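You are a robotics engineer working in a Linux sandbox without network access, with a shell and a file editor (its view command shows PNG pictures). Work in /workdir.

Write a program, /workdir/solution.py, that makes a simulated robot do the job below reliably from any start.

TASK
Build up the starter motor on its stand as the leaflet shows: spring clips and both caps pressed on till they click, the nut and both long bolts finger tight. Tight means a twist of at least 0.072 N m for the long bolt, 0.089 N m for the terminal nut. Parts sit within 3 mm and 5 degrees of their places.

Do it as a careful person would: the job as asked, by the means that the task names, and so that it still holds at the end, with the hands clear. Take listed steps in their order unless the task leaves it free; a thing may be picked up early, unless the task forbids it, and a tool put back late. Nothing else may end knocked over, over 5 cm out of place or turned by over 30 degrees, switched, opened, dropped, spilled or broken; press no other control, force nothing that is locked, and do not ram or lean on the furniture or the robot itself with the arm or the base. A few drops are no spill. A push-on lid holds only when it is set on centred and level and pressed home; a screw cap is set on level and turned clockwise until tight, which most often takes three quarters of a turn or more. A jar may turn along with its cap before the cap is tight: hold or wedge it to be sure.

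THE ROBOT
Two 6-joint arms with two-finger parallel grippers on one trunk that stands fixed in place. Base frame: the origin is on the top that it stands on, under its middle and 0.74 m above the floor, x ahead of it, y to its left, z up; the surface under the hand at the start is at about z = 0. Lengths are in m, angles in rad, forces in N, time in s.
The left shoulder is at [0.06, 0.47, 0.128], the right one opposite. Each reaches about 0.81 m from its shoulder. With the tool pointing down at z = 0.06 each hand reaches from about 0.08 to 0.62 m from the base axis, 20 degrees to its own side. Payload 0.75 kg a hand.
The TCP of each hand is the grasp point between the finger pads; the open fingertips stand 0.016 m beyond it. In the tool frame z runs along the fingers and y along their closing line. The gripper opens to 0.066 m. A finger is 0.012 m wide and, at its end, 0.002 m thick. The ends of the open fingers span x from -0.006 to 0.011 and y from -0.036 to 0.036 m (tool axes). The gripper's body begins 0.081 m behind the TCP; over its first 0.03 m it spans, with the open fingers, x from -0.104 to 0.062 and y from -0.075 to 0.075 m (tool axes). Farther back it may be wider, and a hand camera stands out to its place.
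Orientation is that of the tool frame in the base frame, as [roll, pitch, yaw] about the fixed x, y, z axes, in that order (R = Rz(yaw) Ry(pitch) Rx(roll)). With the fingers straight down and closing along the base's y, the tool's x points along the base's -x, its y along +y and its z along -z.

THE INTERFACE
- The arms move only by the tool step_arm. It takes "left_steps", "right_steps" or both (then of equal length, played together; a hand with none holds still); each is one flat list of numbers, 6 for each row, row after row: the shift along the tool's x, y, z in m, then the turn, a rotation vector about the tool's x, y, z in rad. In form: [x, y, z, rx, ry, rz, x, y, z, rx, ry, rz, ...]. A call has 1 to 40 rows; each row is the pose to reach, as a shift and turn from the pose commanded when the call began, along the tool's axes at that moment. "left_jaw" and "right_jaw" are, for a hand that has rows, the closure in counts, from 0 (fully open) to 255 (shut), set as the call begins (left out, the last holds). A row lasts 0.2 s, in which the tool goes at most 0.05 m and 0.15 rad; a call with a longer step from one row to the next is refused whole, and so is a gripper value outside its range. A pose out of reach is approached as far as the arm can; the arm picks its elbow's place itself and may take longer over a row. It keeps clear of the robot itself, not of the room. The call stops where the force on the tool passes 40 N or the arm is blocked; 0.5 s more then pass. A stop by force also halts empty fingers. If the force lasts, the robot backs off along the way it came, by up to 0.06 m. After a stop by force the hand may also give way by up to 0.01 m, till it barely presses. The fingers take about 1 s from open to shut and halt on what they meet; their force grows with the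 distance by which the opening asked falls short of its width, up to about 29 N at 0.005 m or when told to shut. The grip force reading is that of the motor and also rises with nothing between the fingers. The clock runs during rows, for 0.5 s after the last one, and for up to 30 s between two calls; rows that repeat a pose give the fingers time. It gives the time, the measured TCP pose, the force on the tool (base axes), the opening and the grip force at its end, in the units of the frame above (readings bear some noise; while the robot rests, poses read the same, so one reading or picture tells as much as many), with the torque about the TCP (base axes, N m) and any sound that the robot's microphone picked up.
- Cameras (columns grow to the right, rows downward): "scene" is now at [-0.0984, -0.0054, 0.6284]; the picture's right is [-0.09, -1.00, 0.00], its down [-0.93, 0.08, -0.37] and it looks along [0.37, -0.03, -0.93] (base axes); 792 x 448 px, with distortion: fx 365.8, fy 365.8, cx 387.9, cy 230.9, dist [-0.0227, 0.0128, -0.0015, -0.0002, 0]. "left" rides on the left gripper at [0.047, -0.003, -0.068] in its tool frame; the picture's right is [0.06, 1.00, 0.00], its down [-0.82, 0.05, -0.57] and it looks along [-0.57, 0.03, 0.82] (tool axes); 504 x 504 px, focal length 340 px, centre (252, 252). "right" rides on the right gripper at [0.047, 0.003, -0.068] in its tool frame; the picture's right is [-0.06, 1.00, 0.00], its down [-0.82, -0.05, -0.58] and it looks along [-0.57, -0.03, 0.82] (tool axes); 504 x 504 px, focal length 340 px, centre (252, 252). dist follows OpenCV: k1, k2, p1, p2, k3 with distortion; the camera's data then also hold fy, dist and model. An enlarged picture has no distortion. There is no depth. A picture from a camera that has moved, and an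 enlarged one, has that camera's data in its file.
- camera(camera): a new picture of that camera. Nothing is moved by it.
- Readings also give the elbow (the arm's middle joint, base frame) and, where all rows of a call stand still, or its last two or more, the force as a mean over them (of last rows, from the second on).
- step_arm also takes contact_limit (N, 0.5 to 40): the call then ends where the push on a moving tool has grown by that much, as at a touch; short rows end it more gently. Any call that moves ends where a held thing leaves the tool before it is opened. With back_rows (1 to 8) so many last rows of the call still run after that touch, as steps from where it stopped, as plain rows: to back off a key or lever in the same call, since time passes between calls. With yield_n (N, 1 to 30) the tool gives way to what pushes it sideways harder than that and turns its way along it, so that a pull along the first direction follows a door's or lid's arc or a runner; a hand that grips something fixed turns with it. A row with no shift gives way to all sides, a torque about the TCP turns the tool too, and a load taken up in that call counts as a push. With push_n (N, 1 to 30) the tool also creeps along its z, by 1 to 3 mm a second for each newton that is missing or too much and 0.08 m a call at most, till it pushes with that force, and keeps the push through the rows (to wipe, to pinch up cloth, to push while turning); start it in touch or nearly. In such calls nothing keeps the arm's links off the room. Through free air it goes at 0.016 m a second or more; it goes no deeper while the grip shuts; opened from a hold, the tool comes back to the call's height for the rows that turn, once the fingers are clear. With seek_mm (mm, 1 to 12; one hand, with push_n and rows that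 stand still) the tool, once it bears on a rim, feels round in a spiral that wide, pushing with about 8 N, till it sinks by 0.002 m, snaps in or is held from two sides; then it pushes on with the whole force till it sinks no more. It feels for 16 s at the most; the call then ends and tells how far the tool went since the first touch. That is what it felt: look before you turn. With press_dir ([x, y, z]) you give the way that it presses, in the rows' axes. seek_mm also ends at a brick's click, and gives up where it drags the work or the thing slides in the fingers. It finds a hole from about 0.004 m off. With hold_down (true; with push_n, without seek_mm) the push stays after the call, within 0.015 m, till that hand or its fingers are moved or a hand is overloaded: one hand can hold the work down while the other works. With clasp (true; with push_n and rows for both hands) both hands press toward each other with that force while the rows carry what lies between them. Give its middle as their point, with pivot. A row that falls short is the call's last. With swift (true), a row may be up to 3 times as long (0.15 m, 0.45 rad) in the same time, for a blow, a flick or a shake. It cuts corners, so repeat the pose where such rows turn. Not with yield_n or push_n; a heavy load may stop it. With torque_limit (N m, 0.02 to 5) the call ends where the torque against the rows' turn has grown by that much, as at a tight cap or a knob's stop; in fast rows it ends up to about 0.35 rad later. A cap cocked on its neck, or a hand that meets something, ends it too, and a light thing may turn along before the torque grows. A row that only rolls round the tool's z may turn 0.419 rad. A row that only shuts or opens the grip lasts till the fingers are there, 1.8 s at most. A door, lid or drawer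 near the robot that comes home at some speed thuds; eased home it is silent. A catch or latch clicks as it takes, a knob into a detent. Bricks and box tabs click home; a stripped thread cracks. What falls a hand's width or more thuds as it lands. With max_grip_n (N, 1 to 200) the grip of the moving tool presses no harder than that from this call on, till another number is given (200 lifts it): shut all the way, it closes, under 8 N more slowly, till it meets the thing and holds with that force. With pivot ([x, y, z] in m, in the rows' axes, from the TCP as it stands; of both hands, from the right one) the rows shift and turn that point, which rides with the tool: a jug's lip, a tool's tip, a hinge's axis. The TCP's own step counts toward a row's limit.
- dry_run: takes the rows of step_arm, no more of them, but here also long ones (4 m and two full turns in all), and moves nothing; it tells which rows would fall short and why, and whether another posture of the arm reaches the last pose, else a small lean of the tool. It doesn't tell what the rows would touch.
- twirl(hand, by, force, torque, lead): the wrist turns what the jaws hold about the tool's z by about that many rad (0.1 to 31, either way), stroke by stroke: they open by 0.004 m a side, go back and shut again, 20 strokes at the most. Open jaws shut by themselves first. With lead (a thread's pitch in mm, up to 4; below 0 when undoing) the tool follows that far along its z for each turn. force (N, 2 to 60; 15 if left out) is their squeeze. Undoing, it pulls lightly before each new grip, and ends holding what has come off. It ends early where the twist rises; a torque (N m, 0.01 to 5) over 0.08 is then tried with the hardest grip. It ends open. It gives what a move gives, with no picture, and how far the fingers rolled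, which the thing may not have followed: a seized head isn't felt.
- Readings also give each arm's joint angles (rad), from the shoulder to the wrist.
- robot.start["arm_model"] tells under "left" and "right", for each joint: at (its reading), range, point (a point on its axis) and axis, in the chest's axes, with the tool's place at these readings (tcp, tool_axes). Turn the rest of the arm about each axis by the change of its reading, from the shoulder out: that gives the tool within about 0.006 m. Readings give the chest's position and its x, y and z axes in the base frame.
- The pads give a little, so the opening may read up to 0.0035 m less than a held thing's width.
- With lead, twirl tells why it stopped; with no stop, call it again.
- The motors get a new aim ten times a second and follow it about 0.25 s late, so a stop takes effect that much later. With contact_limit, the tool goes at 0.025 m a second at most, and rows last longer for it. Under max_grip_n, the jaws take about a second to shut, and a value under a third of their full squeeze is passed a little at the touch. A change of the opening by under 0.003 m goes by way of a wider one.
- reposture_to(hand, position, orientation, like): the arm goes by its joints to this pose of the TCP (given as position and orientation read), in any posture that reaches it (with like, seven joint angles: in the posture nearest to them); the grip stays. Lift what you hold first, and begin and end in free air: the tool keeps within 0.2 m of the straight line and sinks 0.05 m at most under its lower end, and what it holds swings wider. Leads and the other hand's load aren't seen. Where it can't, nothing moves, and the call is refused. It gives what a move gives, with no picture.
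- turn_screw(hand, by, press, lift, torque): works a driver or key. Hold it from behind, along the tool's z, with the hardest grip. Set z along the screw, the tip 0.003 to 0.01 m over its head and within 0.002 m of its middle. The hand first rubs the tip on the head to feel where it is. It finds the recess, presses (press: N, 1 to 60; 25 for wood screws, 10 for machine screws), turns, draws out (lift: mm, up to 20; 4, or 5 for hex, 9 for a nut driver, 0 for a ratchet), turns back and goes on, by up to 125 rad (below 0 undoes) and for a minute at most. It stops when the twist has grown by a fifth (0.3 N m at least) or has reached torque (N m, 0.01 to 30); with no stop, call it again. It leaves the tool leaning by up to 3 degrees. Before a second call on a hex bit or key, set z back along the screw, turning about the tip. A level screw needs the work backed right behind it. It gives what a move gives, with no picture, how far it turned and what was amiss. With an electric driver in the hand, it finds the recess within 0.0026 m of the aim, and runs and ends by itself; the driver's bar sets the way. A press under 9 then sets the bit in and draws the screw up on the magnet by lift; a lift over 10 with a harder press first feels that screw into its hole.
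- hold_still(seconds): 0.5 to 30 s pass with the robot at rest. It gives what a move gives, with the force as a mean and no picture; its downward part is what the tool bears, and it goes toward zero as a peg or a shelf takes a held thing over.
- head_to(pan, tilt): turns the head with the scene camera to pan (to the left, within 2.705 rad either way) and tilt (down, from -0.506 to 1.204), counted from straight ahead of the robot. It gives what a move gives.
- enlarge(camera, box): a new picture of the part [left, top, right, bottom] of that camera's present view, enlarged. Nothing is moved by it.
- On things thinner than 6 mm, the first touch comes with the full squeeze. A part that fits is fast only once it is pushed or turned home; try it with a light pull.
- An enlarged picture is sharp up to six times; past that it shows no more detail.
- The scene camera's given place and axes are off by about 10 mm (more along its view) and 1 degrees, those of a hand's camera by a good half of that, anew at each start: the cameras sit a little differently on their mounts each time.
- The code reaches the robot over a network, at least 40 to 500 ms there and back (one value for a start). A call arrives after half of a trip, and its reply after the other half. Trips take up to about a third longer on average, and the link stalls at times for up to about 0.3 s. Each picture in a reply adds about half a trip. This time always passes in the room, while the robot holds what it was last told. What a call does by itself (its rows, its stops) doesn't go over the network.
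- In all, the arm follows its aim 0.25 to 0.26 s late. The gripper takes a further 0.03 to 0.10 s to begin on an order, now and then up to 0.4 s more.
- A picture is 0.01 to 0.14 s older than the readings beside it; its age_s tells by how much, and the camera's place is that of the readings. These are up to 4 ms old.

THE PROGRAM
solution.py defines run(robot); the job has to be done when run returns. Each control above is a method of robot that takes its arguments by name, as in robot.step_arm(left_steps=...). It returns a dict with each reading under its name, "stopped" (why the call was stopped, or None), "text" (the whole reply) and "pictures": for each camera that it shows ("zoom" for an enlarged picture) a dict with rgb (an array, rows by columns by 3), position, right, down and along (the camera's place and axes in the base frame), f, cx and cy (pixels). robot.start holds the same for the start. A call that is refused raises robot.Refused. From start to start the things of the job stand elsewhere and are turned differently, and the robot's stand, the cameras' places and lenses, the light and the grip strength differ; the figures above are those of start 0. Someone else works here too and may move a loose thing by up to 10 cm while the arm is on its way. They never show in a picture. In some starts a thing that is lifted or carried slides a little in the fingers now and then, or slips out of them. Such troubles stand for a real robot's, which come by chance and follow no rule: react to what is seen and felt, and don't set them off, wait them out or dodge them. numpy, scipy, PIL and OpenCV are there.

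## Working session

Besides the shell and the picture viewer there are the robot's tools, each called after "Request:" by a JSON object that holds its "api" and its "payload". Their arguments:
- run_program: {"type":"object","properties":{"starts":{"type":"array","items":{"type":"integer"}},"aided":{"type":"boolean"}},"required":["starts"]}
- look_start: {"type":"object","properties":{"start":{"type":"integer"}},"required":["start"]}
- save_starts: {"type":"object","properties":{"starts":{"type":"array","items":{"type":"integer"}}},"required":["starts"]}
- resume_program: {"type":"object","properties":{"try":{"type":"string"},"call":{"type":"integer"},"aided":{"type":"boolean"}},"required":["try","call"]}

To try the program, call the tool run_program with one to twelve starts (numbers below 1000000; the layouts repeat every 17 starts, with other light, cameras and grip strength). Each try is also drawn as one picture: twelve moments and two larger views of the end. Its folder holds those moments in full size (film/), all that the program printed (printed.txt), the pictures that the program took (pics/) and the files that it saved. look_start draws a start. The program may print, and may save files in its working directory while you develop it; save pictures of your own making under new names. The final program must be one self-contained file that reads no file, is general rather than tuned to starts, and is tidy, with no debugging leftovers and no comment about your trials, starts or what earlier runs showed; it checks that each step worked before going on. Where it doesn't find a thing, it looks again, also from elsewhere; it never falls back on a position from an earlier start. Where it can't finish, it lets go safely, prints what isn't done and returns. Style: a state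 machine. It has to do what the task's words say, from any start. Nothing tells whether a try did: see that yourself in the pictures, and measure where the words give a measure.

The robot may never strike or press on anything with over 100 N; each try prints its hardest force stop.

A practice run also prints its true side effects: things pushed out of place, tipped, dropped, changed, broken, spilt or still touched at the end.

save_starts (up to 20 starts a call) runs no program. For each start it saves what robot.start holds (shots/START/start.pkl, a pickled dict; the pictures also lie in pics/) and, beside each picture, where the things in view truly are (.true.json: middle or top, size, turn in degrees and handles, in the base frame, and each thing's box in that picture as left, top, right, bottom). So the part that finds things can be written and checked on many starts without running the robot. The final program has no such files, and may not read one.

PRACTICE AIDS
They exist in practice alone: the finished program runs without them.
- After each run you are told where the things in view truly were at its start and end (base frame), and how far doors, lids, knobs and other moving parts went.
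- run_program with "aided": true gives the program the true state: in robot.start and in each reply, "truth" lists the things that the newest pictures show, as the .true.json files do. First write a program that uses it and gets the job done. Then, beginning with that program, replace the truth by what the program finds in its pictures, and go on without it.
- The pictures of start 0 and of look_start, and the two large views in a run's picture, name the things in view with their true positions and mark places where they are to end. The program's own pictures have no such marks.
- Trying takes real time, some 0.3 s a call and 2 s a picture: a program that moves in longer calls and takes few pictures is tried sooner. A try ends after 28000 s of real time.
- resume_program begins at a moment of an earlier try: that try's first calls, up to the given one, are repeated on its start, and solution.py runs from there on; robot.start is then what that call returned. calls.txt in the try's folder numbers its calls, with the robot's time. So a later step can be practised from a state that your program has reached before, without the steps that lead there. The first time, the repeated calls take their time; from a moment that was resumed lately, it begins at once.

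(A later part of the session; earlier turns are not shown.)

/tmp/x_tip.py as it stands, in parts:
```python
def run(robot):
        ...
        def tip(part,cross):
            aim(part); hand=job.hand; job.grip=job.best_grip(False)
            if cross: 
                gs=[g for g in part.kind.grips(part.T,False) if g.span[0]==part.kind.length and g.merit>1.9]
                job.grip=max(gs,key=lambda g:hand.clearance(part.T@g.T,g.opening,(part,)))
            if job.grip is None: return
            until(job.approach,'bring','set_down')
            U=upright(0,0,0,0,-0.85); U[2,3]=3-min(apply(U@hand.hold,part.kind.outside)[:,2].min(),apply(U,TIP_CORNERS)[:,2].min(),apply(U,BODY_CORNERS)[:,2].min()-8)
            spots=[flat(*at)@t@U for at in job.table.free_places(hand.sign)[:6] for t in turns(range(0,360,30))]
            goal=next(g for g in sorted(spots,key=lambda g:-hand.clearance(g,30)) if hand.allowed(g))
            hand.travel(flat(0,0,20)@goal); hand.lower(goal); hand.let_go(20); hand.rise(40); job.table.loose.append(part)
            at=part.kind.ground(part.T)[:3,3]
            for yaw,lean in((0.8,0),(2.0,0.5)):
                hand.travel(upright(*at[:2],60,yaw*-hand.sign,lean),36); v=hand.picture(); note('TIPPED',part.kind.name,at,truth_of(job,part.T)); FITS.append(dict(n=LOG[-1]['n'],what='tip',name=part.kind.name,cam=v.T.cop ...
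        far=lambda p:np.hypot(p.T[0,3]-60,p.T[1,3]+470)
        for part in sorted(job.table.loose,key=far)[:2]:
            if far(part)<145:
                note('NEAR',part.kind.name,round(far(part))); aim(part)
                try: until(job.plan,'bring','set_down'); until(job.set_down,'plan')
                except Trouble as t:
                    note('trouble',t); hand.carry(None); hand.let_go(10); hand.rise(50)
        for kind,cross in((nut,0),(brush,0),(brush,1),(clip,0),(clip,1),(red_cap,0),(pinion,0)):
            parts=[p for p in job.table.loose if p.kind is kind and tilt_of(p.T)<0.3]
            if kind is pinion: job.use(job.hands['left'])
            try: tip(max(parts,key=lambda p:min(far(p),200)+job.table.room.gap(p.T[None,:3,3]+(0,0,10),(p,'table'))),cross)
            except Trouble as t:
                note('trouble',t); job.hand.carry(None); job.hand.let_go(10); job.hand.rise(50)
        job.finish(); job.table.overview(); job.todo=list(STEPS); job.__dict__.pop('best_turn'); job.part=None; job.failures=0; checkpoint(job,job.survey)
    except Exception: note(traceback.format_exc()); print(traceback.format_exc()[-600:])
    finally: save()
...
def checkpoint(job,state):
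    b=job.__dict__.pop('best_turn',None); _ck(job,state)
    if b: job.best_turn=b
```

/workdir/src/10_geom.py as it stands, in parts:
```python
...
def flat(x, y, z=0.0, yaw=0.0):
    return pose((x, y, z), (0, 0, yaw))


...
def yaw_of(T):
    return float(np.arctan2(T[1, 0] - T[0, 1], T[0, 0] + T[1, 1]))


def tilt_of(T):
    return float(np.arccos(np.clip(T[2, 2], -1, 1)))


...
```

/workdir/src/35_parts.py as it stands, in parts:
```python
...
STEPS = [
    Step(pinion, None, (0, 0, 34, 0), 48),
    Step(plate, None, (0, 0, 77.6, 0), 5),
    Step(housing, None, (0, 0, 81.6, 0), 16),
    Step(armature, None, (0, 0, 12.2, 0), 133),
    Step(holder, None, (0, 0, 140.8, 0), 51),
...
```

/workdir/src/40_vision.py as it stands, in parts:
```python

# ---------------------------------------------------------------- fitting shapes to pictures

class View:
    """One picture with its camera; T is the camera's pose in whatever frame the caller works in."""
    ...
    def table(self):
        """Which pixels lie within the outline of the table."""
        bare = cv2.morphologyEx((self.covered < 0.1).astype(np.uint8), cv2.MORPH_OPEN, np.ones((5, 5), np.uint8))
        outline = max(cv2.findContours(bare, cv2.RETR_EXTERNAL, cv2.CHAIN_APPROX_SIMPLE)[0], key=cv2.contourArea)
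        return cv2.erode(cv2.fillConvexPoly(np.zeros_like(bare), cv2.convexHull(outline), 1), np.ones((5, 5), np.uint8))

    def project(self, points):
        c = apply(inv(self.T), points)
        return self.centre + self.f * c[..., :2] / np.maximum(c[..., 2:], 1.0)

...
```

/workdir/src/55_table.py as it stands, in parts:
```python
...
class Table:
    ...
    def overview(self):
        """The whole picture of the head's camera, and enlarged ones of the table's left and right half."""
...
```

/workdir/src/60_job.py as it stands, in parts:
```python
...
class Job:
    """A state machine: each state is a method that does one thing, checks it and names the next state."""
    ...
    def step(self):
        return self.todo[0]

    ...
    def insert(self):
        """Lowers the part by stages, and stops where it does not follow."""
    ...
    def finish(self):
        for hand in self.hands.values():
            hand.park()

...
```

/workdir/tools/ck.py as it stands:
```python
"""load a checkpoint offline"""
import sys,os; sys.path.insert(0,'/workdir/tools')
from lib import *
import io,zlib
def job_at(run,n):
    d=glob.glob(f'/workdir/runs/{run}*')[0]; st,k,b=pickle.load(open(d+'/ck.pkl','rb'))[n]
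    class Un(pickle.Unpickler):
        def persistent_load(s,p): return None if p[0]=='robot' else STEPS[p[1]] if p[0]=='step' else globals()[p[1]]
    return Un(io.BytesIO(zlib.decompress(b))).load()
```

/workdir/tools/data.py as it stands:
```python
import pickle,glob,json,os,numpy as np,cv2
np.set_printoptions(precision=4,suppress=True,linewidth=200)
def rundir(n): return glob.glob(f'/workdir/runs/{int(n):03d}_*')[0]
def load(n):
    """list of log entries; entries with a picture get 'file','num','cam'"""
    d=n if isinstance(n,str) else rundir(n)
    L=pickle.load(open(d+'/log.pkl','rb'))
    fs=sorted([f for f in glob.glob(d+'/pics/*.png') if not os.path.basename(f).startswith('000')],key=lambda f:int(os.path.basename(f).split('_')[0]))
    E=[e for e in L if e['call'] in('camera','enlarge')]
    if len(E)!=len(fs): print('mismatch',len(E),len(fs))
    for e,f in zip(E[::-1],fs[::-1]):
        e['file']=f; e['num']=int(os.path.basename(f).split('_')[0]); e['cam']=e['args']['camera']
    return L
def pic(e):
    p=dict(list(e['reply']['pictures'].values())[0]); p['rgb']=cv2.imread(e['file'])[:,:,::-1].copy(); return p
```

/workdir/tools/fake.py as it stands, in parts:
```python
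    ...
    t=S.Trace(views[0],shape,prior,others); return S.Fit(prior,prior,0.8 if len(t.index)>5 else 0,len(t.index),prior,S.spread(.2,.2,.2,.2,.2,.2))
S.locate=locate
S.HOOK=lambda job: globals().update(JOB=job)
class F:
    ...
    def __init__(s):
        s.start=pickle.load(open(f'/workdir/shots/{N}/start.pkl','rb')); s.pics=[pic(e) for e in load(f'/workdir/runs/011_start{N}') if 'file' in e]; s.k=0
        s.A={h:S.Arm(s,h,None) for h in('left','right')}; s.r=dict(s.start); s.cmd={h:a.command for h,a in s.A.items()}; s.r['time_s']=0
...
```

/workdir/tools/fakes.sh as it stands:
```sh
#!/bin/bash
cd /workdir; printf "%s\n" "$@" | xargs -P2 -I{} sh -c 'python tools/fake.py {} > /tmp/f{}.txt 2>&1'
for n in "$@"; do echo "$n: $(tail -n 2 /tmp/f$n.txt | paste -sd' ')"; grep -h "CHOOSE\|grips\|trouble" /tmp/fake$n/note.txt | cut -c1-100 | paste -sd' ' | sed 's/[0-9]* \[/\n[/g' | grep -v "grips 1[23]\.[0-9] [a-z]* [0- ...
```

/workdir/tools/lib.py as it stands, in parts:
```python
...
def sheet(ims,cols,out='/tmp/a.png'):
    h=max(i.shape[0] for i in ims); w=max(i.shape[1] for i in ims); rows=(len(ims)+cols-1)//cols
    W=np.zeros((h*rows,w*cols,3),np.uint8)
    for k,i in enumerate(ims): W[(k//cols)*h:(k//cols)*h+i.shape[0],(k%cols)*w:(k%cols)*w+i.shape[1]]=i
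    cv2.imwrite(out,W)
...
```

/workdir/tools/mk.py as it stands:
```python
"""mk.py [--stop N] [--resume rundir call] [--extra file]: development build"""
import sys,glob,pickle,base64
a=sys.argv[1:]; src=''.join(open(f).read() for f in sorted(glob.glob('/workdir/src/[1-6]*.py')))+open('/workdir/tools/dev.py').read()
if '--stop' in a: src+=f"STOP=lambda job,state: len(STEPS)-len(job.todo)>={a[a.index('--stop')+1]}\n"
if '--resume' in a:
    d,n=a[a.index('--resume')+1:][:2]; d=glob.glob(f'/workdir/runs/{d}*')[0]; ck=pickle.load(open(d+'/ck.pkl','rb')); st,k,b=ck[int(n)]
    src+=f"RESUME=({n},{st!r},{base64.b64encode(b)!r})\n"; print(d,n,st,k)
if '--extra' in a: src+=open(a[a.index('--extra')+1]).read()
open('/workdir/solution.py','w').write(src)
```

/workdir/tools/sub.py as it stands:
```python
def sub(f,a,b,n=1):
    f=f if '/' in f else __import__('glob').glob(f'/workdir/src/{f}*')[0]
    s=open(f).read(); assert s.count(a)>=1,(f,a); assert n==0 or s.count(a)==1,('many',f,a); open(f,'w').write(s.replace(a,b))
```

View /tmp/a.png

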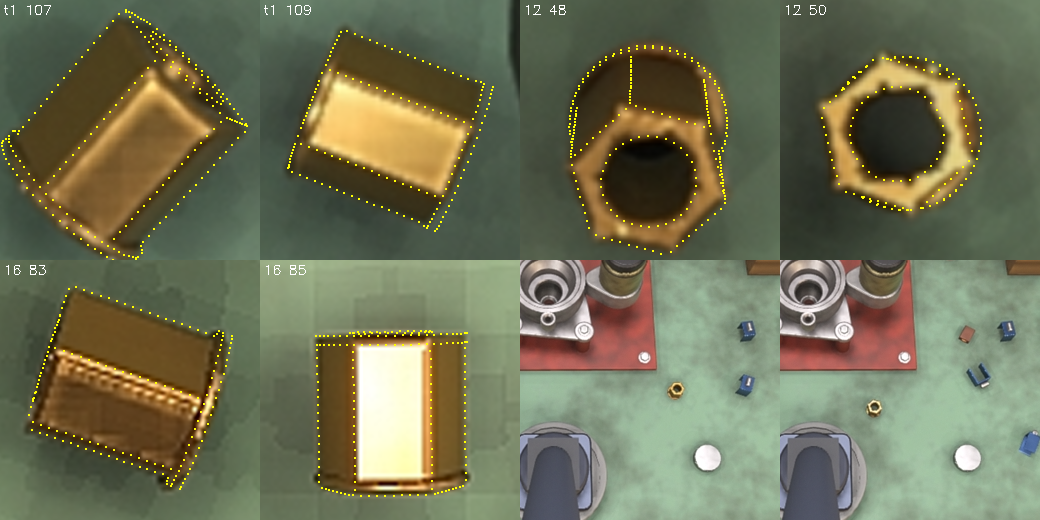

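```bash
cd /workdir && cat > /tmp/e4.py <<'EOF'
import sys; sys.path.insert(0,'/workdir/tools')
from sub import sub
sub('30','[(7.9, 1.4), (4.4, 15.8)]','[(4.4, -0.05), (7.9, 0.1), (7.9, 1.4), (4.4, 15.8)]')
sub('55','''                    found.append((merit, kind, fit.T if tilt_of(fit.T) > 0.6 else flat(*fit.T[:2, 3], 0, yaw_of(fit.T))))
''','''                    standing = flat(*fit.T[:2, 3], 0, yaw_of(fit.T))
                    found.append((merit - 0.04 * tilt_of(fit.T), kind, fit.T if tilt_of(fit.T) > 0.6 else standing))
''')
EOF
python /tmp/e4.py
python - <<'EOF'
s=open('/tmp/x_tip.py').read()
a=s.index("        for part in sorted(job.table.loose,key=far)[:2]:"); b=s.index("        for kind,cross in")
s=s[:a]+s[b:]
s=s.replace("job.finish(); job.table.overview(); job.todo=list(STEPS); job.__dict__.pop('best_turn'); job.part=None; job.failures=0; checkpoint(job,job.survey)",
"job.finish(); job.todo=list(STEPS); job.__dict__.pop('best_turn',None); job.part=job.grip=None; job.failures=1; job.run(job.survey)")
s=s.replace("for yaw,lean in((0.8,0),(2.0,0.5)):","for yaw,lean in():")
s=s.replace("for kind,cross in((nut,0),(brush,0),(brush,1),(clip,0),(clip,1),(red_cap,0),(pinion,0)):","for kind,cross in((nut,0),(brush,0),(brush,1),(clip,0),(clip,1),(red_cap,0),(pinion,0)):")
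s+='''
_book=Job.book
def book(self):
    k=self.step.kind; _book(self)
    if self.todo and self.step.kind in (nut,brush,clip,red_cap):
        self.failures=1
        if self.step.kind is not k: return self.survey
    return self.choose
Job.book=book
'''
open('/workdir/tools/x_tip.py','w').write(s)
EOF
python tools/mk.py && tools/fakes.sh 1 13; python tools/mk.py --extra tools/x_tip.py
```

```text
1: Not done: brush, brush, spring clip, spring clip, spring clip, spring clip, thrust collar, end cover, long bolt, long bolt, red cap, grey cap 402 calls 149 s
[334s] CHOOSE brush 225   grips 5.2 right 11.5 32 False 242   grips 13.5 right 0.0 28 True 245   grips -7.5 right 37.2 31.7 False 262   grips 6.0 right 37.2 31.7 False 279   grips 13.5 right 0.0 28 True 282   grips -6.8 right 48.7 31.7 False 300   grips 5.6 right 37.2 31.7 False 304   grips -6.8 right 37.2 31.7 False 321   grips 6.1 right 37.2 31.7 False 324   grips -6.8 right 37.2 31.7 False 341   grips 6.1 right 37.2 31.7 False 344   grips -6.8 right 37.2 31.7 False 361   grips 6.1 right 37.2 31.7 False 364   grips -6.8 right 37.2 31.7 False 381   grips 6.1 right 37.2 31.7 False 384   grips -6.8 right 37.2 31.7 False
13: The motor is built up. 533 calls 85 s
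[344s] CHOOSE brush 227   grips 8.6 right 0.0 18 True 
[547s] CHOOSE thrust collar 362   grips 9.4 left 22.9 39 True 
```

```bash
cd /workdir && sed -i 's/^S.locate=locate/S.locate=locate; S.lead_shows=lambda view,U: U[2,2]/' tools/fake.py && python tools/mk.py && tools/fakes.sh 1; python tools/mk.py --extra tools/x_tip.py
```

```text
1: The motor is built up. 585 calls 109 s
[615s] CHOOSE thrust collar 404   grips 9.4 left 22.9 39 True 
```

Request:
{"api": "run_program", "payload": {"starts": [18,29,33,30], "aided": true}}

```text
start 18: the program ran to its end; ended at 755 s after 414 calls; force stops 0; side effects: none; picture: runs/025_start18/film.png
truly, at the start (base frame, m): drive pinion middle [0.257, 0.17, 0.022], turned -73.0 degrees; round centre plate middle [0.367, 0.274, 0.01], turned -84.0 degrees; field housing middle [0.158, 0.142, 0.032], turned -91.0 degrees; small armature middle [0.26, -0.253, 0.093], turned -90.0 degrees; strapped brush holder middle [0.165, 0.311, 0.008], turned -84.0 degrees; thrust collar middle [-0.004, 0.076, 0.004], turned -67.0 degrees; eared end cover middle [0.044, 0.286, 0.023], turned -96.0 degrees; copper brush middle [0.196, -0.233, 0.008], turned -78.0 degrees; copper brush middle [0.085, -0.149, 0.008], turned -93.0 degrees; copper brush middle [0.164, -0.302, 0.008], turned -46.0 degrees; copper brush middle [0.116, -0.37, 0.008], turned -108.0 degrees; spring clip middle [0.178, -0.153, 0.012], turned -48.0 degrees; spring clip middle [0.158, -0.198, 0.012], turned -55.0 degrees; spring clip middle [0.124, -0.337, 0.012], turned -106.0 degrees; spring clip middle [0.175, -0.4, 0.012], turned -127.0 degrees; long bolt middle [0.26, -0.31, 0.063], turned -90.0 degrees
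truly, at the end (base frame, m): round centre plate middle [0.185, 0.005, 0.088], turned -147.0 degrees; field housing middle [0.174, 0.179, 0.032], turned -128.0 degrees; small armature middle [0.26, -0.253, 0.093], turned -90.0 degrees; strapped brush holder middle [0.165, 0.311, 0.008], turned -84.0 degrees; thrust collar middle [-0.004, 0.076, 0.004], turned -67.0 degrees; eared end cover middle [0.044, 0.286, 0.023], turned -96.0 degrees; copper brush middle [0.196, -0.233, 0.008], turned -78.0 degrees; copper brush middle [0.081, -0.257, 0.006], turned -114.0 degrees; copper brush middle [0.149, -0.262, 0.004], turned 95.0 degrees; copper brush middle [0.116, -0.37, 0.008], turned -108.0 degrees; spring clip middle [0.081, -0.236, 0.006], turned 54.0 degrees; spring clip middle [0.181, -0.16, 0.008], turned 91.0 degrees; spring clip middle [0.124, -0.337, 0.012], turned -106.0 degrees; spring clip middle [0.175, -0.4, 0.012], turned -127.0 degrees; long bolt middle [0.26, -0.31, 0.063], turned -90.0 degrees; long bolt middle [0.26, -0.35, 0.063], turned -90.0 degrees
Trouble: the fingers missed the field housing.
Trouble: the fingers missed the field housing.
Trouble: the fingers missed the field housing.
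Trouble: the fingers missed the field housing.
Trouble: the fingers missed the field housing.
Trouble: the fingers missed the field housing.
Trouble: the fingers missed the field housing.
Trouble: the fingers missed the field housing.
Trouble: the fingers missed the field housing.
Trouble: the fingers missed the field housing.
Trouble: the fingers missed the field housing.
Trouble: the fingers missed the field housing.
Trouble: the fingers missed the field housing.
Not done: field housing, armature, brush holder, terminal nut, brush, brush, brush, brush, spring clip, spring clip, spring clip, spring clip, thrust collar, end cover, long bolt, long bolt, red cap, grey cap

start 29: the program ran to its end; ended at 296 s after 154 calls; force stops 0; side effects: none; picture: runs/025_start29/film.png
truly, at the start (base frame, m): drive pinion middle [0.264, 0.173, 0.022], turned -78.0 degrees; round centre plate middle [0.27, 0.277, 0.01], turned -84.0 degrees; field housing middle [0.184, 0.185, 0.032], turned -83.0 degrees; small armature middle [0.26, -0.253, 0.093], turned -90.0 degrees; strapped brush holder middle [0.168, 0.325, 0.008], turned -90.0 degrees; thrust collar middle [0.012, 0.105, 0.004], turned -73.0 degrees; eared end cover middle [0.048, 0.289, 0.023], turned -90.0 degrees; copper brush middle [0.125, -0.186, 0.008], turned -114.0 degrees; copper brush middle [0.07, -0.154, 0.008], turned -93.0 degrees; copper brush middle [0.252, -0.187, 0.008], turned -77.0 degrees; copper brush middle [0.144, -0.337, 0.008], turned -85.0 degrees; spring clip middle [0.15, -0.245, 0.012], turned -53.0 degrees; spring clip middle [0.136, -0.142, 0.012], turned -113.0 degrees; spring clip middle [0.199, -0.28, 0.012], turned -95.0 degrees; spring clip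 middle [0.058, -0.355, 0.012], turned -97.0 degrees; long bolt middle [0.26, -0.31, 0.063], turned -90.0 degrees
truly, at the end (base frame, m): drive pinion middle [0.093, 0.236, 0.019], turned 144.0 degrees; round centre plate middle [0.27, 0.277, 0.01], turned -84.0 degrees; field housing middle [0.184, 0.185, 0.032], turned -83.0 degrees; small armature middle [0.26, -0.253, 0.093], turned -90.0 degrees; strapped brush holder middle [0.168, 0.325, 0.008], turned -90.0 degrees; thrust collar middle [0.012, 0.105, 0.004], turned -73.0 degrees; eared end cover middle [0.048, 0.29, 0.023], turned -89.0 degrees; copper brush middle [0.182, -0.211, 0.006], turned -66.0 degrees; copper brush middle [0.132, -0.28, 0.006], turned 0.0 degrees; copper brush middle [0.252, -0.187, 0.008], turned -77.0 degrees; copper brush middle [0.144, -0.337, 0.008], turned -85.0 degrees; spring clip middle [0.104, -0.16, 0.006], turned -180.0 degrees; spring clip middle [0.164, -0.16, 0.006], turned -180.0 degrees; spring clip middle [0.199, -0.28, 0.012], turned -95.0 degrees; spring clip middle [0.058, -0.355, 0.012], turned -97.0 degrees; long bolt middle [0.26, -0.31, 0.063], turned -90.0 degrees
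llow(self.raised(self.q, top, 12) or [self.q], rest=2)
    ~~~~~~~~~~~^^^^^^^^^^^^^^^^^^^^^^^^^^^^^^^^^^^^^^^^^^^^^^^^^^
  File "solution.py", line 1117, in follow
    self.send(commands + commands[-1:] * rest, jaw, **options)
    ~~~~~~~~~^^^^^^^^^^^^^^^^^^^^^^^^^^^^^^^^^^^^^^^^^^^^^^^^^
  File "solution.py", line 1029, in send
    raise Trouble(f"the {self.side} arm stopped short: {reply['stopped'] or 'out of reach'}")
<run_path>.Trouble: the left arm stopped short: stopped in row 6 (left hand): the arm was blocked (upper arm on something outside); the commanded pose is now the measured one

start 33: the program ran to its end; ended at 610 s after 341 calls; force stops 0; side effects: none; picture: runs/025_start33/film.png
truly, at the start (base frame, m): drive pinion middle [0.306, 0.091, 0.022], turned -109.0 degrees; round centre plate middle [0.3, 0.305, 0.01], turned -95.0 degrees; field housing middle [0.135, 0.164, 0.032], turned -104.0 degrees; small armature middle [0.26, -0.253, 0.093], turned -90.0 degrees; strapped brush holder middle [0.165, 0.302, 0.008], turned -90.0 degrees; thrust collar middle [0.033, 0.105, 0.004], turned -77.0 degrees; eared end cover middle [0.045, 0.311, 0.023], turned -111.0 degrees; copper brush middle [0.155, -0.135, 0.008], turned -93.0 degrees; copper brush middle [0.136, -0.179, 0.008], turned -124.0 degrees; copper brush middle [0.201, -0.314, 0.008], turned -61.0 degrees; copper brush middle [0.039, -0.289, 0.008], turned -102.0 degrees; spring clip middle [0.017, -0.126, 0.012], turned -101.0 degrees; spring clip middle [0.004, -0.2, 0.012], turned -67.0 degrees; spring clip middle [0.206, -0.159, 0.012], turned -125.0 degrees; spring clip middle [0.128, -0.367, 0.012], turned -98.0 degrees; long bolt middle [0.26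, -0.31, 0.063], turned -90.0 degrees
truly, at the end (base frame, m): round centre plate middle [0.186, 0.005, 0.088], turned -158.0 degrees; field housing middle [0.22, 0.227, 0.035], turned -51.0 degrees; small armature middle [0.26, -0.253, 0.093], turned -90.0 degrees; strapped brush holder middle [0.165, 0.302, 0.008], turned -90.0 degrees; thrust collar middle [0.033, 0.105, 0.004], turned -77.0 degrees; eared end cover middle [0.045, 0.311, 0.023], turned -111.0 degrees; copper brush middle [0.155, -0.135, 0.008], turned -93.0 degrees; copper brush middle [0.15, -0.177, 0.006], turned -150.0 degrees; copper brush middle [0.193, -0.243, 0.004], turned 89.0 degrees; copper brush middle [0.039, -0.289, 0.008], turned -102.0 degrees; spring clip middle [0.221, -0.162, 0.008], turned 120.0 degrees; spring clip middle [0.004, -0.2, 0.012], turned -67.0 degrees; spring clip middle [0.187, -0.306, 0.006], turned -30.0 degrees; spring clip middle [0.128, -0.367, 0.012], turned -98.0 degrees; long bolt middle [0.26, -0.31, 0.063], turned -90.0 degrees; long bolt middle [0.26, -0.35, 0.063], turned -90.0 degrees
Trouble: the left arm stopped short: stopped in row 8 (left hand): the held thing left the tool; the commanded pose is now the measured one.
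Trouble: the field housing is not to be seen.
Trouble: the field housing is not to be seen.
Trouble: the field housing is not to be seen.
Trouble: the field housing is not to be seen.
Trouble: the field housing is not to be seen.
Trouble: the field housing is not to be seen.
Trouble: the field housing is not to be seen.
Trouble: the field housing is not to be seen.
Trouble: the field housing is not to be seen.
Trouble: the field housing is not to be seen.
Trouble: the field housing is not to be seen.
Trouble: the field housing is not to be seen.
Not done: field housing, armature, brush holder, terminal nut, brush, brush, brush, brush, spring clip, spring clip, spring clip, spring clip, thrust collar, end cover, long bolt, long bolt, red cap, grey cap

start 30: the program ran to its end; ended at 919 s after 410 calls; force stops 0; side effects: none; picture: runs/025_start30/film.png
truly, at the start (base frame, m): drive pinion middle [0.352, 0.148, 0.022], turned -62.0 degrees; round centre plate middle [0.363, 0.237, 0.01], turned -94.0 degrees; field housing middle [0.144, 0.149, 0.032], turned -90.0 degrees; small armature middle [0.26, -0.253, 0.093], turned -90.0 degrees; strapped brush holder middle [0.168, 0.314, 0.008], turned -87.0 degrees; thrust collar middle [0.051, 0.059, 0.004], turned -121.0 degrees; eared end cover middle [0.048, 0.241, 0.023], turned -95.0 degrees; copper brush middle [0.264, -0.16, 0.008], turned -73.0 degrees; copper brush middle [0.172, -0.262, 0.008], turned -80.0 degrees; copper brush middle [0.146, -0.259, 0.008], turned -93.0 degrees; copper brush middle [0.126, -0.3, 0.008], turned -114.0 degrees; spring clip middle [0.156, -0.208, 0.012], turned -83.0 degrees; spring clip middle [0.095, -0.2, 0.012], turned -110.0 degrees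; spring clip middle [-0.016, -0.26, 0.012], turned -93.0 degrees; spring clip middle [0.157, -0.379, 0.012], turned -118.0 degrees; long bolt middle [0.26, -0.31, 0.063], turned -90.0 degrees
truly, at the end (base frame, m): round centre plate middle [0.184, 0.005, 0.088], turned -157.0 degrees; field housing middle [0.164, 0.176, 0.032], turned -116.0 degrees; small armature middle [0.26, -0.253, 0.093], turned -90.0 degrees; strapped brush holder middle [0.168, 0.314, 0.008], turned -87.0 degrees; thrust collar middle [0.051, 0.059, 0.004], turned -121.0 degrees; eared end cover middle [0.048, 0.241, 0.023], turned -95.0 degrees; copper brush middle [0.067, -0.253, 0.004], turned 60.0 degrees; copper brush middle [0.172, -0.262, 0.008], turned -80.0 degrees; copper brush middle [0.146, -0.259, 0.008], turned -93.0 degrees; copper brush middle [0.107, -0.312, 0.004], turned 30.0 degrees; spring clip middle [0.156, -0.208, 0.012], turned -83.0 degrees; spring clip middle [0.105, -0.176, 0.006], turned 30.0 degrees; spring clip middle [0.235, -0.163, 0.008], turned -60.0 degrees; spring clip middle [0.157, -0.379, 0.012], turned -118.0 degrees; long bolt middle [0.26, -0.31, 0.063], turned -90.0 degrees; long bolt middle [0.26, -0.35, 0.063], turned -90.0 degrees
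Trouble: the fingers missed the field housing.
Trouble: the fingers missed the field housing.
Trouble: the fingers missed the field housing.
Trouble: the fingers missed the field housing.
Trouble: the fingers missed the field housing.
Trouble: the fingers missed the field housing.
Trouble: the fingers missed the field housing.
Trouble: the fingers missed the field housing.
Trouble: the fingers missed the field housing.
Trouble: the fingers missed the field housing.
Trouble: the fingers missed the field housing.
Trouble: the fingers missed the field housing.
Trouble: the fingers missed the field housing.
Not done: field housing, armature, brush holder, terminal nut, brush, brush, brush, brush, spring clip, spring clip, spring clip, spring clip, thrust collar, end cover, long bolt, long bolt, red cap, grey cap
```

```bash
cd /workdir; cat tools/n.sh; n=$(grep -n "SURVEY" runs/025_start18/note.txt | sed -n 2p | cut -d: -f1); tail -n +$n runs/025_start18/note.txt | cut -c1-170 | head -110
```

```text
#!/bin/bash
# n.sh run [from] [to]: the gist of a run's notes
awk -v a=${2:-0} -v b=${3:-99999} '!($1 ~ /^[0-9]+$/) || ($1>=a && $1<=b)' /workdir/runs/$1*/note.txt | grep -v "sight motor\|sight HOLDER\|sight ARMA\|sight COVER\| guard \| grip [0-9-]\|GRASP\|BRING\|RELEASE\|VERIFY\|BOOK\|INSERT\|ALIGN\|APPROACH\|BACK_OFF\|  said" | sed 's/ ±.*//; s/  */ /g; s/\[ /[/g; s/ *$//' | cut -c1-150 | awk '{n=$1; if(n==p){$1=""; printf " |%s",$0} else printf "\n%s",$0; p=n} END{print ""}'
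158 [297s] SURVEY 
161   survey []
161 [297s] CHOOSE drive pinion
161 [297s] PLAN 
162   guard every row is in reach
162   grips 6.1 left 20.1 60 False
162 [297s] APPROACH 
164     lies 1/-65:0.13x254 66/58:0.66x272 69/-118:0.21x280 90/161:0.25x143 88/-30:0.24x191 128/48:0.31x127 128/-123:0.27x144 180/-3:0.24x83
164     sight PINION 0.66 271 [-0. -0.  0. -0. -0. -0.] ± [0.6 0.2 0.2 0.3 0.3]
164   part [-0.3 -2.4 -0.7 -0.7 -0.3 -0. ] [-104.6  184.    11.4] 58 TRUE e pinion [-95.5 202. ] z[-12, 50] yaw -156.0 tilt 66
164 [329s] GRASP 
167   lowered [ 0.4  0.3 -0.7]
168   grasped 38.3
169 [338s] SET_DOWN 
170   guard every row is in reach
170   landing [219.9 226.6  30.4] 45.8 0.5
174   lowered [ 0.  -0.3  0.2]
178 [358s] PLAN 
179   guard every row is in reach
179   grips 13.5 left 0.0 40 True
179 [358s] APPROACH 
181     lies 0/162:0.70x318 65/137:0.26x291 67/-78:0.23x229 89/138:0.24x269 91/-52:0.25x174 127/-12:0.41x117 126/-24:0.47x116 178/-38:0.27x111
181     sight PINION 0.7 318 [-0.2  0.   0.2 -0.1 -0.1 -0. ] ± [0.2 0.2 0.6 0.3 0.3]
181   part [-0.5 -2.1  0.   0.  -0.  -0. ] [ 33.5 215.3   0. ] -90 TRUE e pinion [ 32.5 216. ] z[0, 43] yaw 76.0 tilt 0
181 [365s] GRASP 
184   lowered [ 0.8 -1.1  0.5]
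185   grasped 19.3
187     held PINION 0.67 241 [ 0.5  0.4 -0.1  0.  -0.2  0. ] ± [0.2 0.2 0.4 0.3 0.3]
187   hold 0.4 [ 0.5  0.4 -0.   0.  -0.2  0. ]
187 [374s] BRING 
188 [378s] ALIGN 
189     held PINION 0.64 240 [ 0.  -0.1 -0.1 -0.1 -0.1 -0. ] ± [0.2 0.2 0.4 0.3 0.3]
189   hold 0.4 [ 0.5  0.3 -0.  -0.1 -0.2  0. ]
189     sight motor 0.67 442 [-0.2  0.3  0.1  0.   0.   0. ] ± [0.1 0.2 0.2 0.1 0.1]
189   align [ 0.2 -1.9 -3.7] [-0.3 -0.1  0.1]
189 [378s] INSERT 
192   entry [-0.8 -0.6  1.9]
193   stage 43.5 [-0.4 -0.4  0.6]
194   stage 37.3 [ 0.3  0.5 -0.5]
195   stage 31.1 [-0.2  0.2  1. ]
196   stage 24.9 [-0.4 -0.2 -1.3]
197   stage 18.6 [-0.2  0.4 -1.2]
198   stage 12.4 [-0.2  0.1  1.8]
199   stage 6.2 [-0.4  1.5 -0.7]
200   stage 0.0 [ 0.1  0.8 -2.6]
201   pushed 0.0 [0.5 0.9 0.8]
201 [393s] RELEASE 
204 [397s] VERIFY 
205     sight motor 0.68 465 [ 0.   0.1  0.1 -0.1  0.   0.1] ± [0.1 0.2 0.2 0.1 0.1]
205     sight PINION 0.74 279 [-0.2 -0.8 -0.7  0.1 -0.1 -0. ] ± [0.3 0.3 0.6 0.4 0.4]
205   verify felt [  -0.5   -0.8   -0.7   -0.5   -0.9 -120.1] seen [  -0.5    0.5   -0.8    0.1   -0.3 -120.1] TRUE e pinion [-1.5  1. ] z[34, 77] yaw 46.0 tilt 0
205 [397s] BOOK 
205 [397s] CHOOSE centre plate
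205 [397s] PLAN 
206   guard every row is in reach
206   grips 13.5 left 0.0 41 True
206 [397s] APPROACH 
208     sight PLATE 0.66 383 [ 0.4 -1.6  0.   0.  -0.1  1.1] ± [0.9 0.4 3.  0.3 0.4]
208   part [ 0.5 -1.6  0.   0.  -0.  -0. ] [183.  267.6   0. ] 3 TRUE re plate [181.5 269. ] z[0, 19] yaw -84.0 tilt 0
208 [404s] GRASP 
211   lowered [-0.4 -0.1  0.3]
212   grasped 19.5
214     held PLATE 0.66 290 [ 0.2  0.1 -0.2 -0.1 -0.1 -0. ] ± [0.1 0.1 0.3 0.3 0.2]
214   hold 0.1 [ 0.2  0.1 -0.2 -0.1 -0.1 -0. ]
214 [411s] BRING 
215 [416s] ALIGN 
216     held PLATE 0.66 292 [-0.   0.  -0.   0.3  0.1  0. ] ± [0.1 0.1 0.3 0.3 0.2]
216   hold 0.2 [ 0.1  0.1 -0.2  0.2 -0.   0. ]
216     sight motor 0.61 233 [-0.2  0.1 -0.1 -0.   0.   0.1] ± [0.1 0.2 0.1 0.1 0.1]
216   align [-1.3 -1.2 -3.1] [-0.5  0.1 -0.2]
216 [416s] INSERT 
217   entry [0.3 0.  0.5]
218   stage 0.5 [-0.4  0.7 -1.9]
218 [419s] RELEASE 
221 [422s] VERIFY 
222     sight motor 0.65 336 [ 0.3  0.  -0.1 -0.1 -0.   0. ] ± [0.1 0.2 0.2 0.1 0.1]
222     sight PLATE 0.65 354 [ 0.  -0.  -0.8  0.1  0.5 -0. ] ± [0.1 0.1 0.4 0.3 0.3]
222   verify felt [  0.2  -0.1   2.4  -0.1   0.  -60. ] seen [ -0.   -0.   -0.8   0.4   0.4 -60. ] TRUE re plate [-0.5  0. ] z[78, 97] yaw -147.0 tilt 0
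222 [422s] BOOK 
222 [422s] CHOOSE field housing
222 [422s] PLAN 
223   guard every row is in reach
223   grips 13.5 left 0.0 23 True
223 [422s] APPROACH 
225     sight HOUSING 0.73 218 [ 0.3 -1.4 -0.  -0.2 -0.1 -0.1] ± [0.2 0.3 0.7 0.1 0.2]
225   part [ 0.2 -1.3 -0.  -0.1 -0.   0. ] [-27.5 135.7  -0. ] 3 TRUE  housing [-27.5 137. ] z[0, 64] yaw -91.0 tilt 0
225 [429s] GRASP 
228   lowered [0.1 0.3 0.5]
229   grasped 9.2
229   trouble the fingers missed the field housing
229 [434s] RECOVER 
233 [438s] SURVEY 
237   survey []
237 [440s] CHOOSE field housing
237 [440s] PLAN 
238   guard every row is in reach
238   grips 13.5 left 0.0 23 True
238 [440s] APPROACH 
240     sight HOUSING 0.67 229 [ 0.3 -1.  -0.1 -0.2  0.1  1. ] ± [0.5 0.7 2.  0.1 0.2]
240   part [ 0.4 -0.9 -0.  -0.1  0.1 -0. ] [-25.8 137.9  -0. ] 4 TRUE  housing [-26.5 139. ] z[0, 64] yaw -92.0 tilt 0
240 [458s] GRASP 
243   lowered [-0.3  0.9 -0.6]
244   grasped 6.9
244   trouble the fingers missed the field housing
244 [463s] RECOVER 
248 [467s] SURVEY 
252   survey []
252 [469s] CHOOSE field housing
252 [469s] PLAN 
253   guard every row is in reach
```

```bash
cd /workdir && grep -n "^housing" /tmp/src_ctx4/35*; for r in 18 30 33; do grep -B1 "grasped" runs/025_start$r/note.txt | awk '/lowered/{l=$NF} /grasped/{printf "%s(%s) ",$NF,l}'; echo; done; n=$(grep -n "CHOOSE field" runs/025_start33/note.txt | head -1 | cut -d: -f1); tail -n +$n runs/025_start33/note.txt | cut -c1-170 | head -30; tail -n 32 runs/025_start29/note.txt | head -16 | cut -c1-200; for r in 019_start1 020_start17 020_start21 020_start23 020_start25; do grep -A14 "CHOOSE field" runs/$r/note.txt | grep "grasped\|lowered\|held\|hold" | cut -c1-90; done
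```

```text
58:housing = Kind("field housing", HOUSING, 35, 64, (0.1, 0.07, -0.8), 3, 55, aside=33.5, weight=4)
12.0(-0.6]) 6.7(-1.6]) 11.0(-0.6]) 15.4(0.3]) 11.0(-0.2]) 13.9(-0.1]) 19.2(-0.1]) 38.3(-0.7]) 19.3(0.5]) 19.5(0.3]) 9.2(0.5]) 6.9(-0.6]) 8.3(-0.]) 9.0(0.5]) 8.4(-0.7]) 8.5(-0.4]) 8.8(-0.2]) 9.4(-0.3]) 8.4(-0.1]) 7.3(-1.1]) 9.5(0.3]) 8.8(-0.5]) 8.8(]) 
11.8(-0.3]) 11.1(-0.3]) 11.1(-0.2]) 15.9(-0.8]) 11.3(0.2]) 13.8(0.1]) 19.6(-0.1]) 38.3(0.2]) 18.0(0.4]) 18.8(-0.7]) 8.7(-0.9]) 8.6(0.6]) 9.0(-0.2]) 8.3(-0.3]) 8.5(-0.7]) 9.0(-0.4]) 8.8(-0.4]) 8.3(-0.2]) 8.7(0.2]) 8.9(-0.7]) 9.4(0.1]) 9.3(]) 9.5(0.6]) 
12.0(-0.2]) 7.1(-0.5]) 11.0(1.1]) 15.5(-0.4]) 11.3(0.1]) 14.1(0.5]) 19.4(-1.9]) 38.6(0.5]) 18.7(0.6]) 19.0(-0.4]) 3.2(-1.8]) 
225 [414s] CHOOSE field housing
225 [414s] PLAN 
226   guard every row is in reach
226   grips 13.5 left 0.0 23 True
226 [414s] APPROACH 
228     sight HOUSING 0.72 245 [-0.5 -0.5  0.1 -0.  -0.  -0. ] ± [0.1 0.2 0.3 0.1 0.2]
228   part [-0.5 -0.4  0.  -0.  -0.  -0. ] [-51.  159.1   0. ] 2 TRUE  housing [-50.5 159. ] z[0, 64] yaw -104.0 tilt 0
228 [419s] GRASP 
231   lowered [-0.5 -0.  -1.8]
232   grasped 3.2
234     held HOUSING 0.61 177 [ 0.   1.3 -0.2  0.1 -0.3 -0.4] ± [0.1 0.1 0.3 0.1 0.1]
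234   hold 1.5 [ 0.   1.2 -0.3  0.1 -0.3 -0.4]
234 [426s] BRING 
235 STOPPED step_arm stopped in row 8 (left hand): the held thing left the tool; the commanded pose is now the measured one
236   trouble the left arm stopped short: stopped in row 8 (left hand): the held thing left the tool; the commanded pose is now the measured one
236 [430s] RECOVER 
240 [433s] INSPECT 
242     sight motor 0.69 965 [-1.2  0.4 -0.4  0.1 -0.  -0.1] ± [0.2 0.2 0.3 0.1 0.1]
244     sight motor 0.71 1011 [ 0.2 -0.1  0.2 -0.1 -0.   0. ] ± [0.1 0.3 0.3 0.1 0.1]
244   inspected 0.2 621 [ 0.7 -1.6 -0.5  1.  -1.  -3.7]
244   inspected 0.2 625 [ 2.1 -2.4  5.5 -3.   0.1 -0.5]
244 [438s] SURVEY 
248   survey ['field housing']
248 [442s] CHOOSE field housing
248   trouble the field housing is not to be seen
248 [442s] RECOVER 
252 [456s] SURVEY 
256   survey ['field housing']
256 [458s] CHOOSE field housing
256   trouble the field housing is not to be seen
  File "solution.py", line 2131, in run
    try: tip(max(parts,key=lambda p:min(far(p),200)+job.table.room.gap(p.T[None,:3,3]+(0,0,10),(p,'table'))),cross)
         ~~~^^^^^^^^^^^^^^^^^^^^^^^^^^^^^^^^^^^^^^^^^^^^^^^^^^^^^^^^^^^^^^^^^^^^^^^^^^^^^^^^^^^^^^^^^^^^^^^^^^^^^^^
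  File "solution.py", line 2123, in tip
    hand.travel(flat(0,0,20)@goal); hand.lower(goal); hand.let_go(20); hand.rise(40); job.table.loose.append(part)
    ~~~~~~~~~~~^^^^^^^^^^^^^^^^^^^
  File "solution.py", line 1141, in travel
    self.follow(self.route(end, jaw or 0), rest, jaw)
    ~~~~~~~~~~~^^^^^^^^^^^^^^^^^^^^^^^^^^^^^^^^^^^^^^
  File "solution.py", line 1117, in follow
    self.send(commands + commands[-1:] * rest, jaw, **options)
    ~~~~~~~~~^^^^^^^^^^^^^^^^^^^^^^^^^^^^^^^^^^^^^^^^^^^^^^^^^
  File "solution.py", line 1029, in send
    raise Trouble(f"the {self.side} arm stopped short: {reply['stopped'] or 'out of reach'}")
<run_path>.Trouble: the left arm stopped short: stopped in row 17 (left hand): the arm was blocked (upper arm on something outside); the commanded pose is now the measured one

70   lowered [-0.2  0.1 -0.3]
71   grasped 3.2
73     held HOUSING 0.59 162 [ 1.3  2.4 -1.1 -0.  -1.2 -0.7] ± [0.1 0.1 0.3 0.1 0.1]
73   hold 7.6 [ 1.3  2.4 -1.1  0.  -1.1 -0.7]
75     held HOUSING 0.37 180 [ 6.2 -0.9 -6.5 -1.  -6.4 -0. ] ± [0.2 0.1 0.3 0.1 0.2]
75   hold 124.1 [ 7.6  1.4 -7.4 -1.1 -7.5 -0.7]
73   lowered [ 0.2 -0.3  0.2]
74   grasped 2.2
76     held HOUSING 0.51 190 [-0.3  1.1 -0.8 -0.  -0.2 -0.4] ± [0.2 0.1 0.2 0.1 0.2]
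76   hold 1.7 [-0.3  1.1 -0.8 -0.  -0.2 -0.4]
78     held HOUSING 0.58 190 [ 0.6  0.4  0.3  0.2 -0.5 -0. ] ± [0.1 0.1 0.2 0.1 0.1]
78   hold 2.6 [ 0.3  1.5 -0.5  0.2 -0.7 -0.4]
```

```bash
cd /workdir && grep -h "STOPPED" runs/025*/note.txt | cut -c1-150; python - <<'EOF'
import sys; sys.path.insert(0,'/workdir/tools')
from ck import *
L=load('/workdir/runs/025_start29')
for e in L[-6:]:
    r=e['reply']; print(e['n'],e['call'],r.get('left_joint angles'),r.get('left_elbow'),r.get('left_position'),r.get('left_ft_force'),r.get('stopped'))
import glob
lo=[]
for d in sorted(glob.glob('/workdir/runs/02[0-5]*')):
    try: L=load(d)
    except Exception: continue
    for s in('left','right'):
        E=np.array([e['reply'][s+'_elbow']+[e['reply'][s+'_joint angles'][1]] for e in L if s+'_elbow' in e['reply']])
        lo.append((s,E[:,1].__abs__().max().round(3),E[:,0].min().round(3),E[:,3].min().round(2)))
print(lo)
EOF
```

```text
150 STOPPED step_arm stopped in row 17 (left hand): the arm was blocked (upper arm on something outside); the commanded pose is now the measured one
153 STOPPED step_arm stopped in row 6 (left hand): the arm was blocked (upper arm on something outside); the commanded pose is now the measured one
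235 STOPPED step_arm stopped in row 8 (left hand): the held thing left the tool; the commanded pose is now the measured one
149 dry_run None None None None None
150 step_arm [0.927, -0.764, 0.0, 2.737, 0.771, 0.672, -1.168] [-0.0367, 0.602, 0.3829] [0.1234, 0.2414, 0.1257] [-0.7, 7.7, -6.6] stopped in row 17 (left hand): the arm was blocked (upper arm on something outside); the commanded pose is now the measured one
151 reposture_to [0.925, -0.764, 0.0, 2.735, 0.766, 0.674, -1.171] [-0.0367, 0.602, 0.3829] [0.1235, 0.2418, 0.1254] [4.0, -0.9, -0.1] None
152 step_arm [0.927, -0.764, 0.0, 2.735, 0.766, 0.672, -1.171] [-0.0367, 0.602, 0.3829] [0.1237, 0.2417, 0.1253] [2.0, -3.3, -0.5] None
153 step_arm [0.923, -0.766, 0.0, 2.613, 0.632, 0.812, -1.002] [-0.0408, 0.6025, 0.3862] [0.1267, 0.2395, 0.1545] [1.6, -0.1, 7.1] stopped in row 6 (left hand): the arm was blocked (upper arm on something outside); the commanded pose is now the measured one
154 reposture_to [0.923, -0.766, 0.0, 2.613, 0.63, 0.812, -1.002] [-0.0408, 0.6025, 0.3862] [0.1269, 0.2399, 0.1535] [1.7, -1.1, -2.1] None
[('left', np.float64(0.53), np.float64(-0.009), np.float64(-0.5)), ('right', np.float64(0.532), np.float64(-0.01), np.float64(-0.5)), ('left', np.float64(0.591), np.float64(-0.007), np.float64(-0.61)), ('right', np.float64(0.576), np.float64(-0.044), np.float64(-0.57)), ('left', np.float64(0.534), np.float64(-0.01), np.float64(-0.51)), ('right', np.float64(0.533), np.float64(-0.007), np.float64(-0.49)), ('left', np.float64(0.54), np.float64(-0.007), np.float64(-0.51)), ('right', np.float64(0.535), np.float64(-0.007), np.float64(-0.5)), ('left', np.float64(0.53), np.float64(-0.006), np.float64(-0.48)), ('right', np.float64(0.596), np.float64(-0.008), np.float64(-0.62)), ('left', np.float64(0.541), np.float64(-0.004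), np.float64(-0.49)), ('right', np.float64(0.586), np.float64(-0.012), np.float64(-0.59)), ('left', np.float64(0.531), np.float64(-0.005), np.float64(-0.49)), ('right', np.float64(0.546), np.float64(-0.007), np.float64(-0.5)), ('left', np.float64(0.531), np.float64(-0.004), np.float64(-0.48)), ('right', np.float64(0.556), np.float64(-0.007), np.float64(-0.49)), ('left', np.float64(0.528), np.float64(-0.006), np.float64(-0.48)), ('right', np.float64(0.676), np.float64(-0.0), np.float64(-0.94)), ('left', np.float64(0.527), np.float64(-0.002), np.float64(-0.48)), ('right', np.float64(0.53), np.float64(-0.002), np.float64(-0.48)), ('left', np.float64(0.534), np.float64(-0.01), np.float64(-0.5)), ('right', np.float64(0.577), np.float64(-0.007), np.float64(-0.65)), ('left', np.float64(0.602), np.float64(-0.041), np.float64(-0.77)), ('right', np.float64(0.532), np.float64(-0.001), np.float64(-0.48)), ('left', np.float64(0.584), np.float64(-0.006), np.float64(-0.64)), ('right', np.float64(0.588), np.float64(-0.01), np.float64(-0.59)), ('left', np.float64(0.533), np.float64(-0.008), np.float64(-0.49)), ('right', np.float64(0.53), np.float64(-0.009), np.float64(-0.48))]
```

View /workdir/runs/025_start29/film.png

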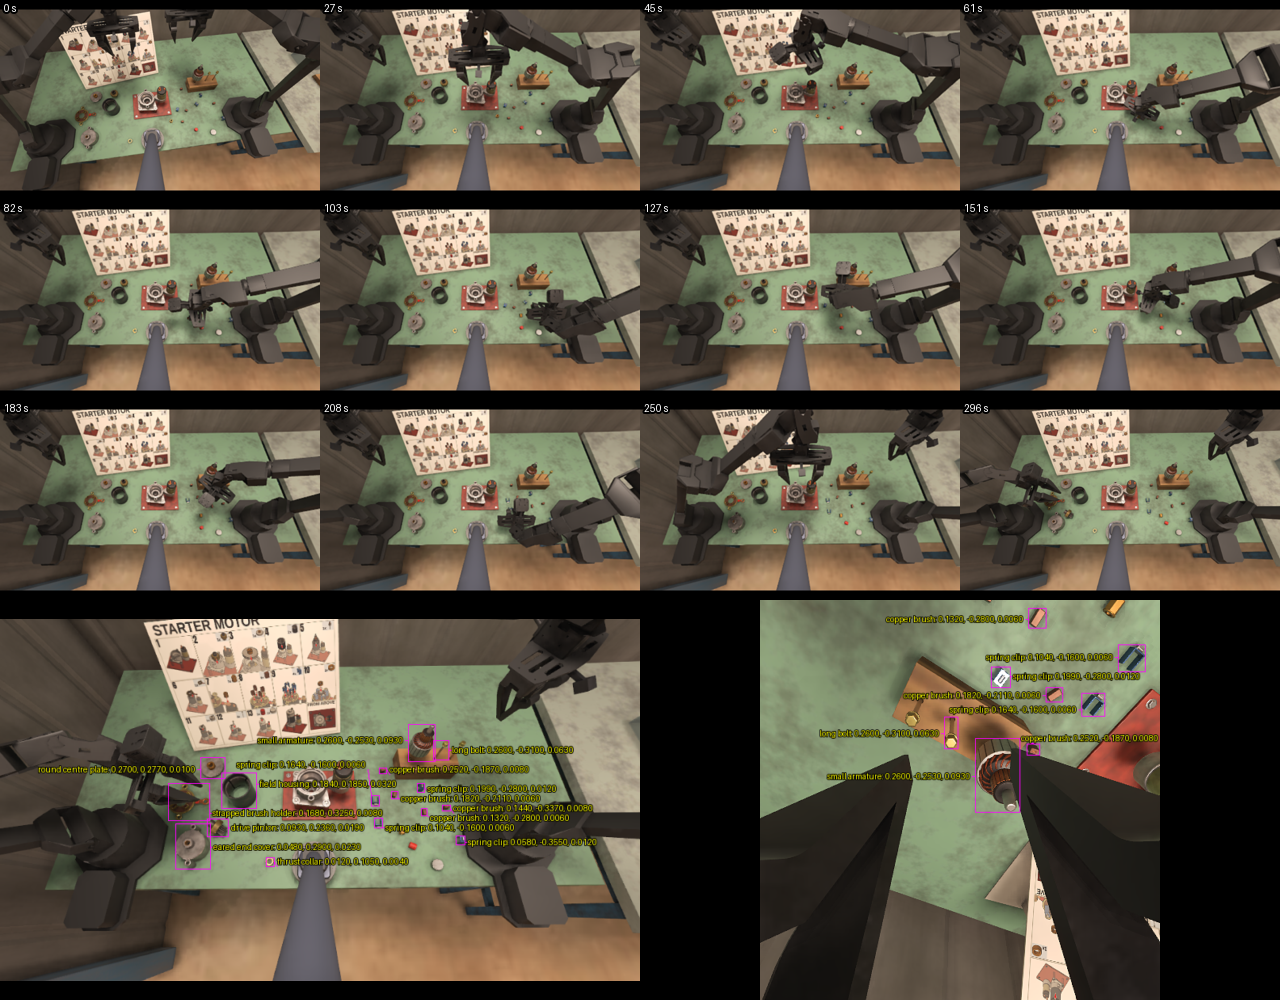

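```bash
cd /workdir && cat > /tmp/t5.py <<'EOF'
import sys; sys.path.insert(0,'/workdir/tools')
from lib import *
ims=[]
for N in range(17):
    s=pickle.load(open(f'/workdir/shots/{N}/start.pkl','rb')); v=View(s['pictures']['scene'])
    x,y=np.meshgrid(np.linspace(900,-900,300),np.linspace(800,-350,192))
    p=v.project(np.dstack([y,x,0*x]).reshape(-1,3)).reshape(192,300,2).astype(np.float32)
    im=cv2.remap(v.rgb[:,:,::-1].copy(),p,None,cv2.INTER_LINEAR)
    for yy in (660,-660): im[::4,int((900-yy)/6)]=(0,255,255)
    cv2.putText(im,str(N),(3,14),0,0.5,(255,255,255),1); ims.append(im)
sheet(ims,5)
EOF
python /tmp/t5.py
```

```text
(no output)
```

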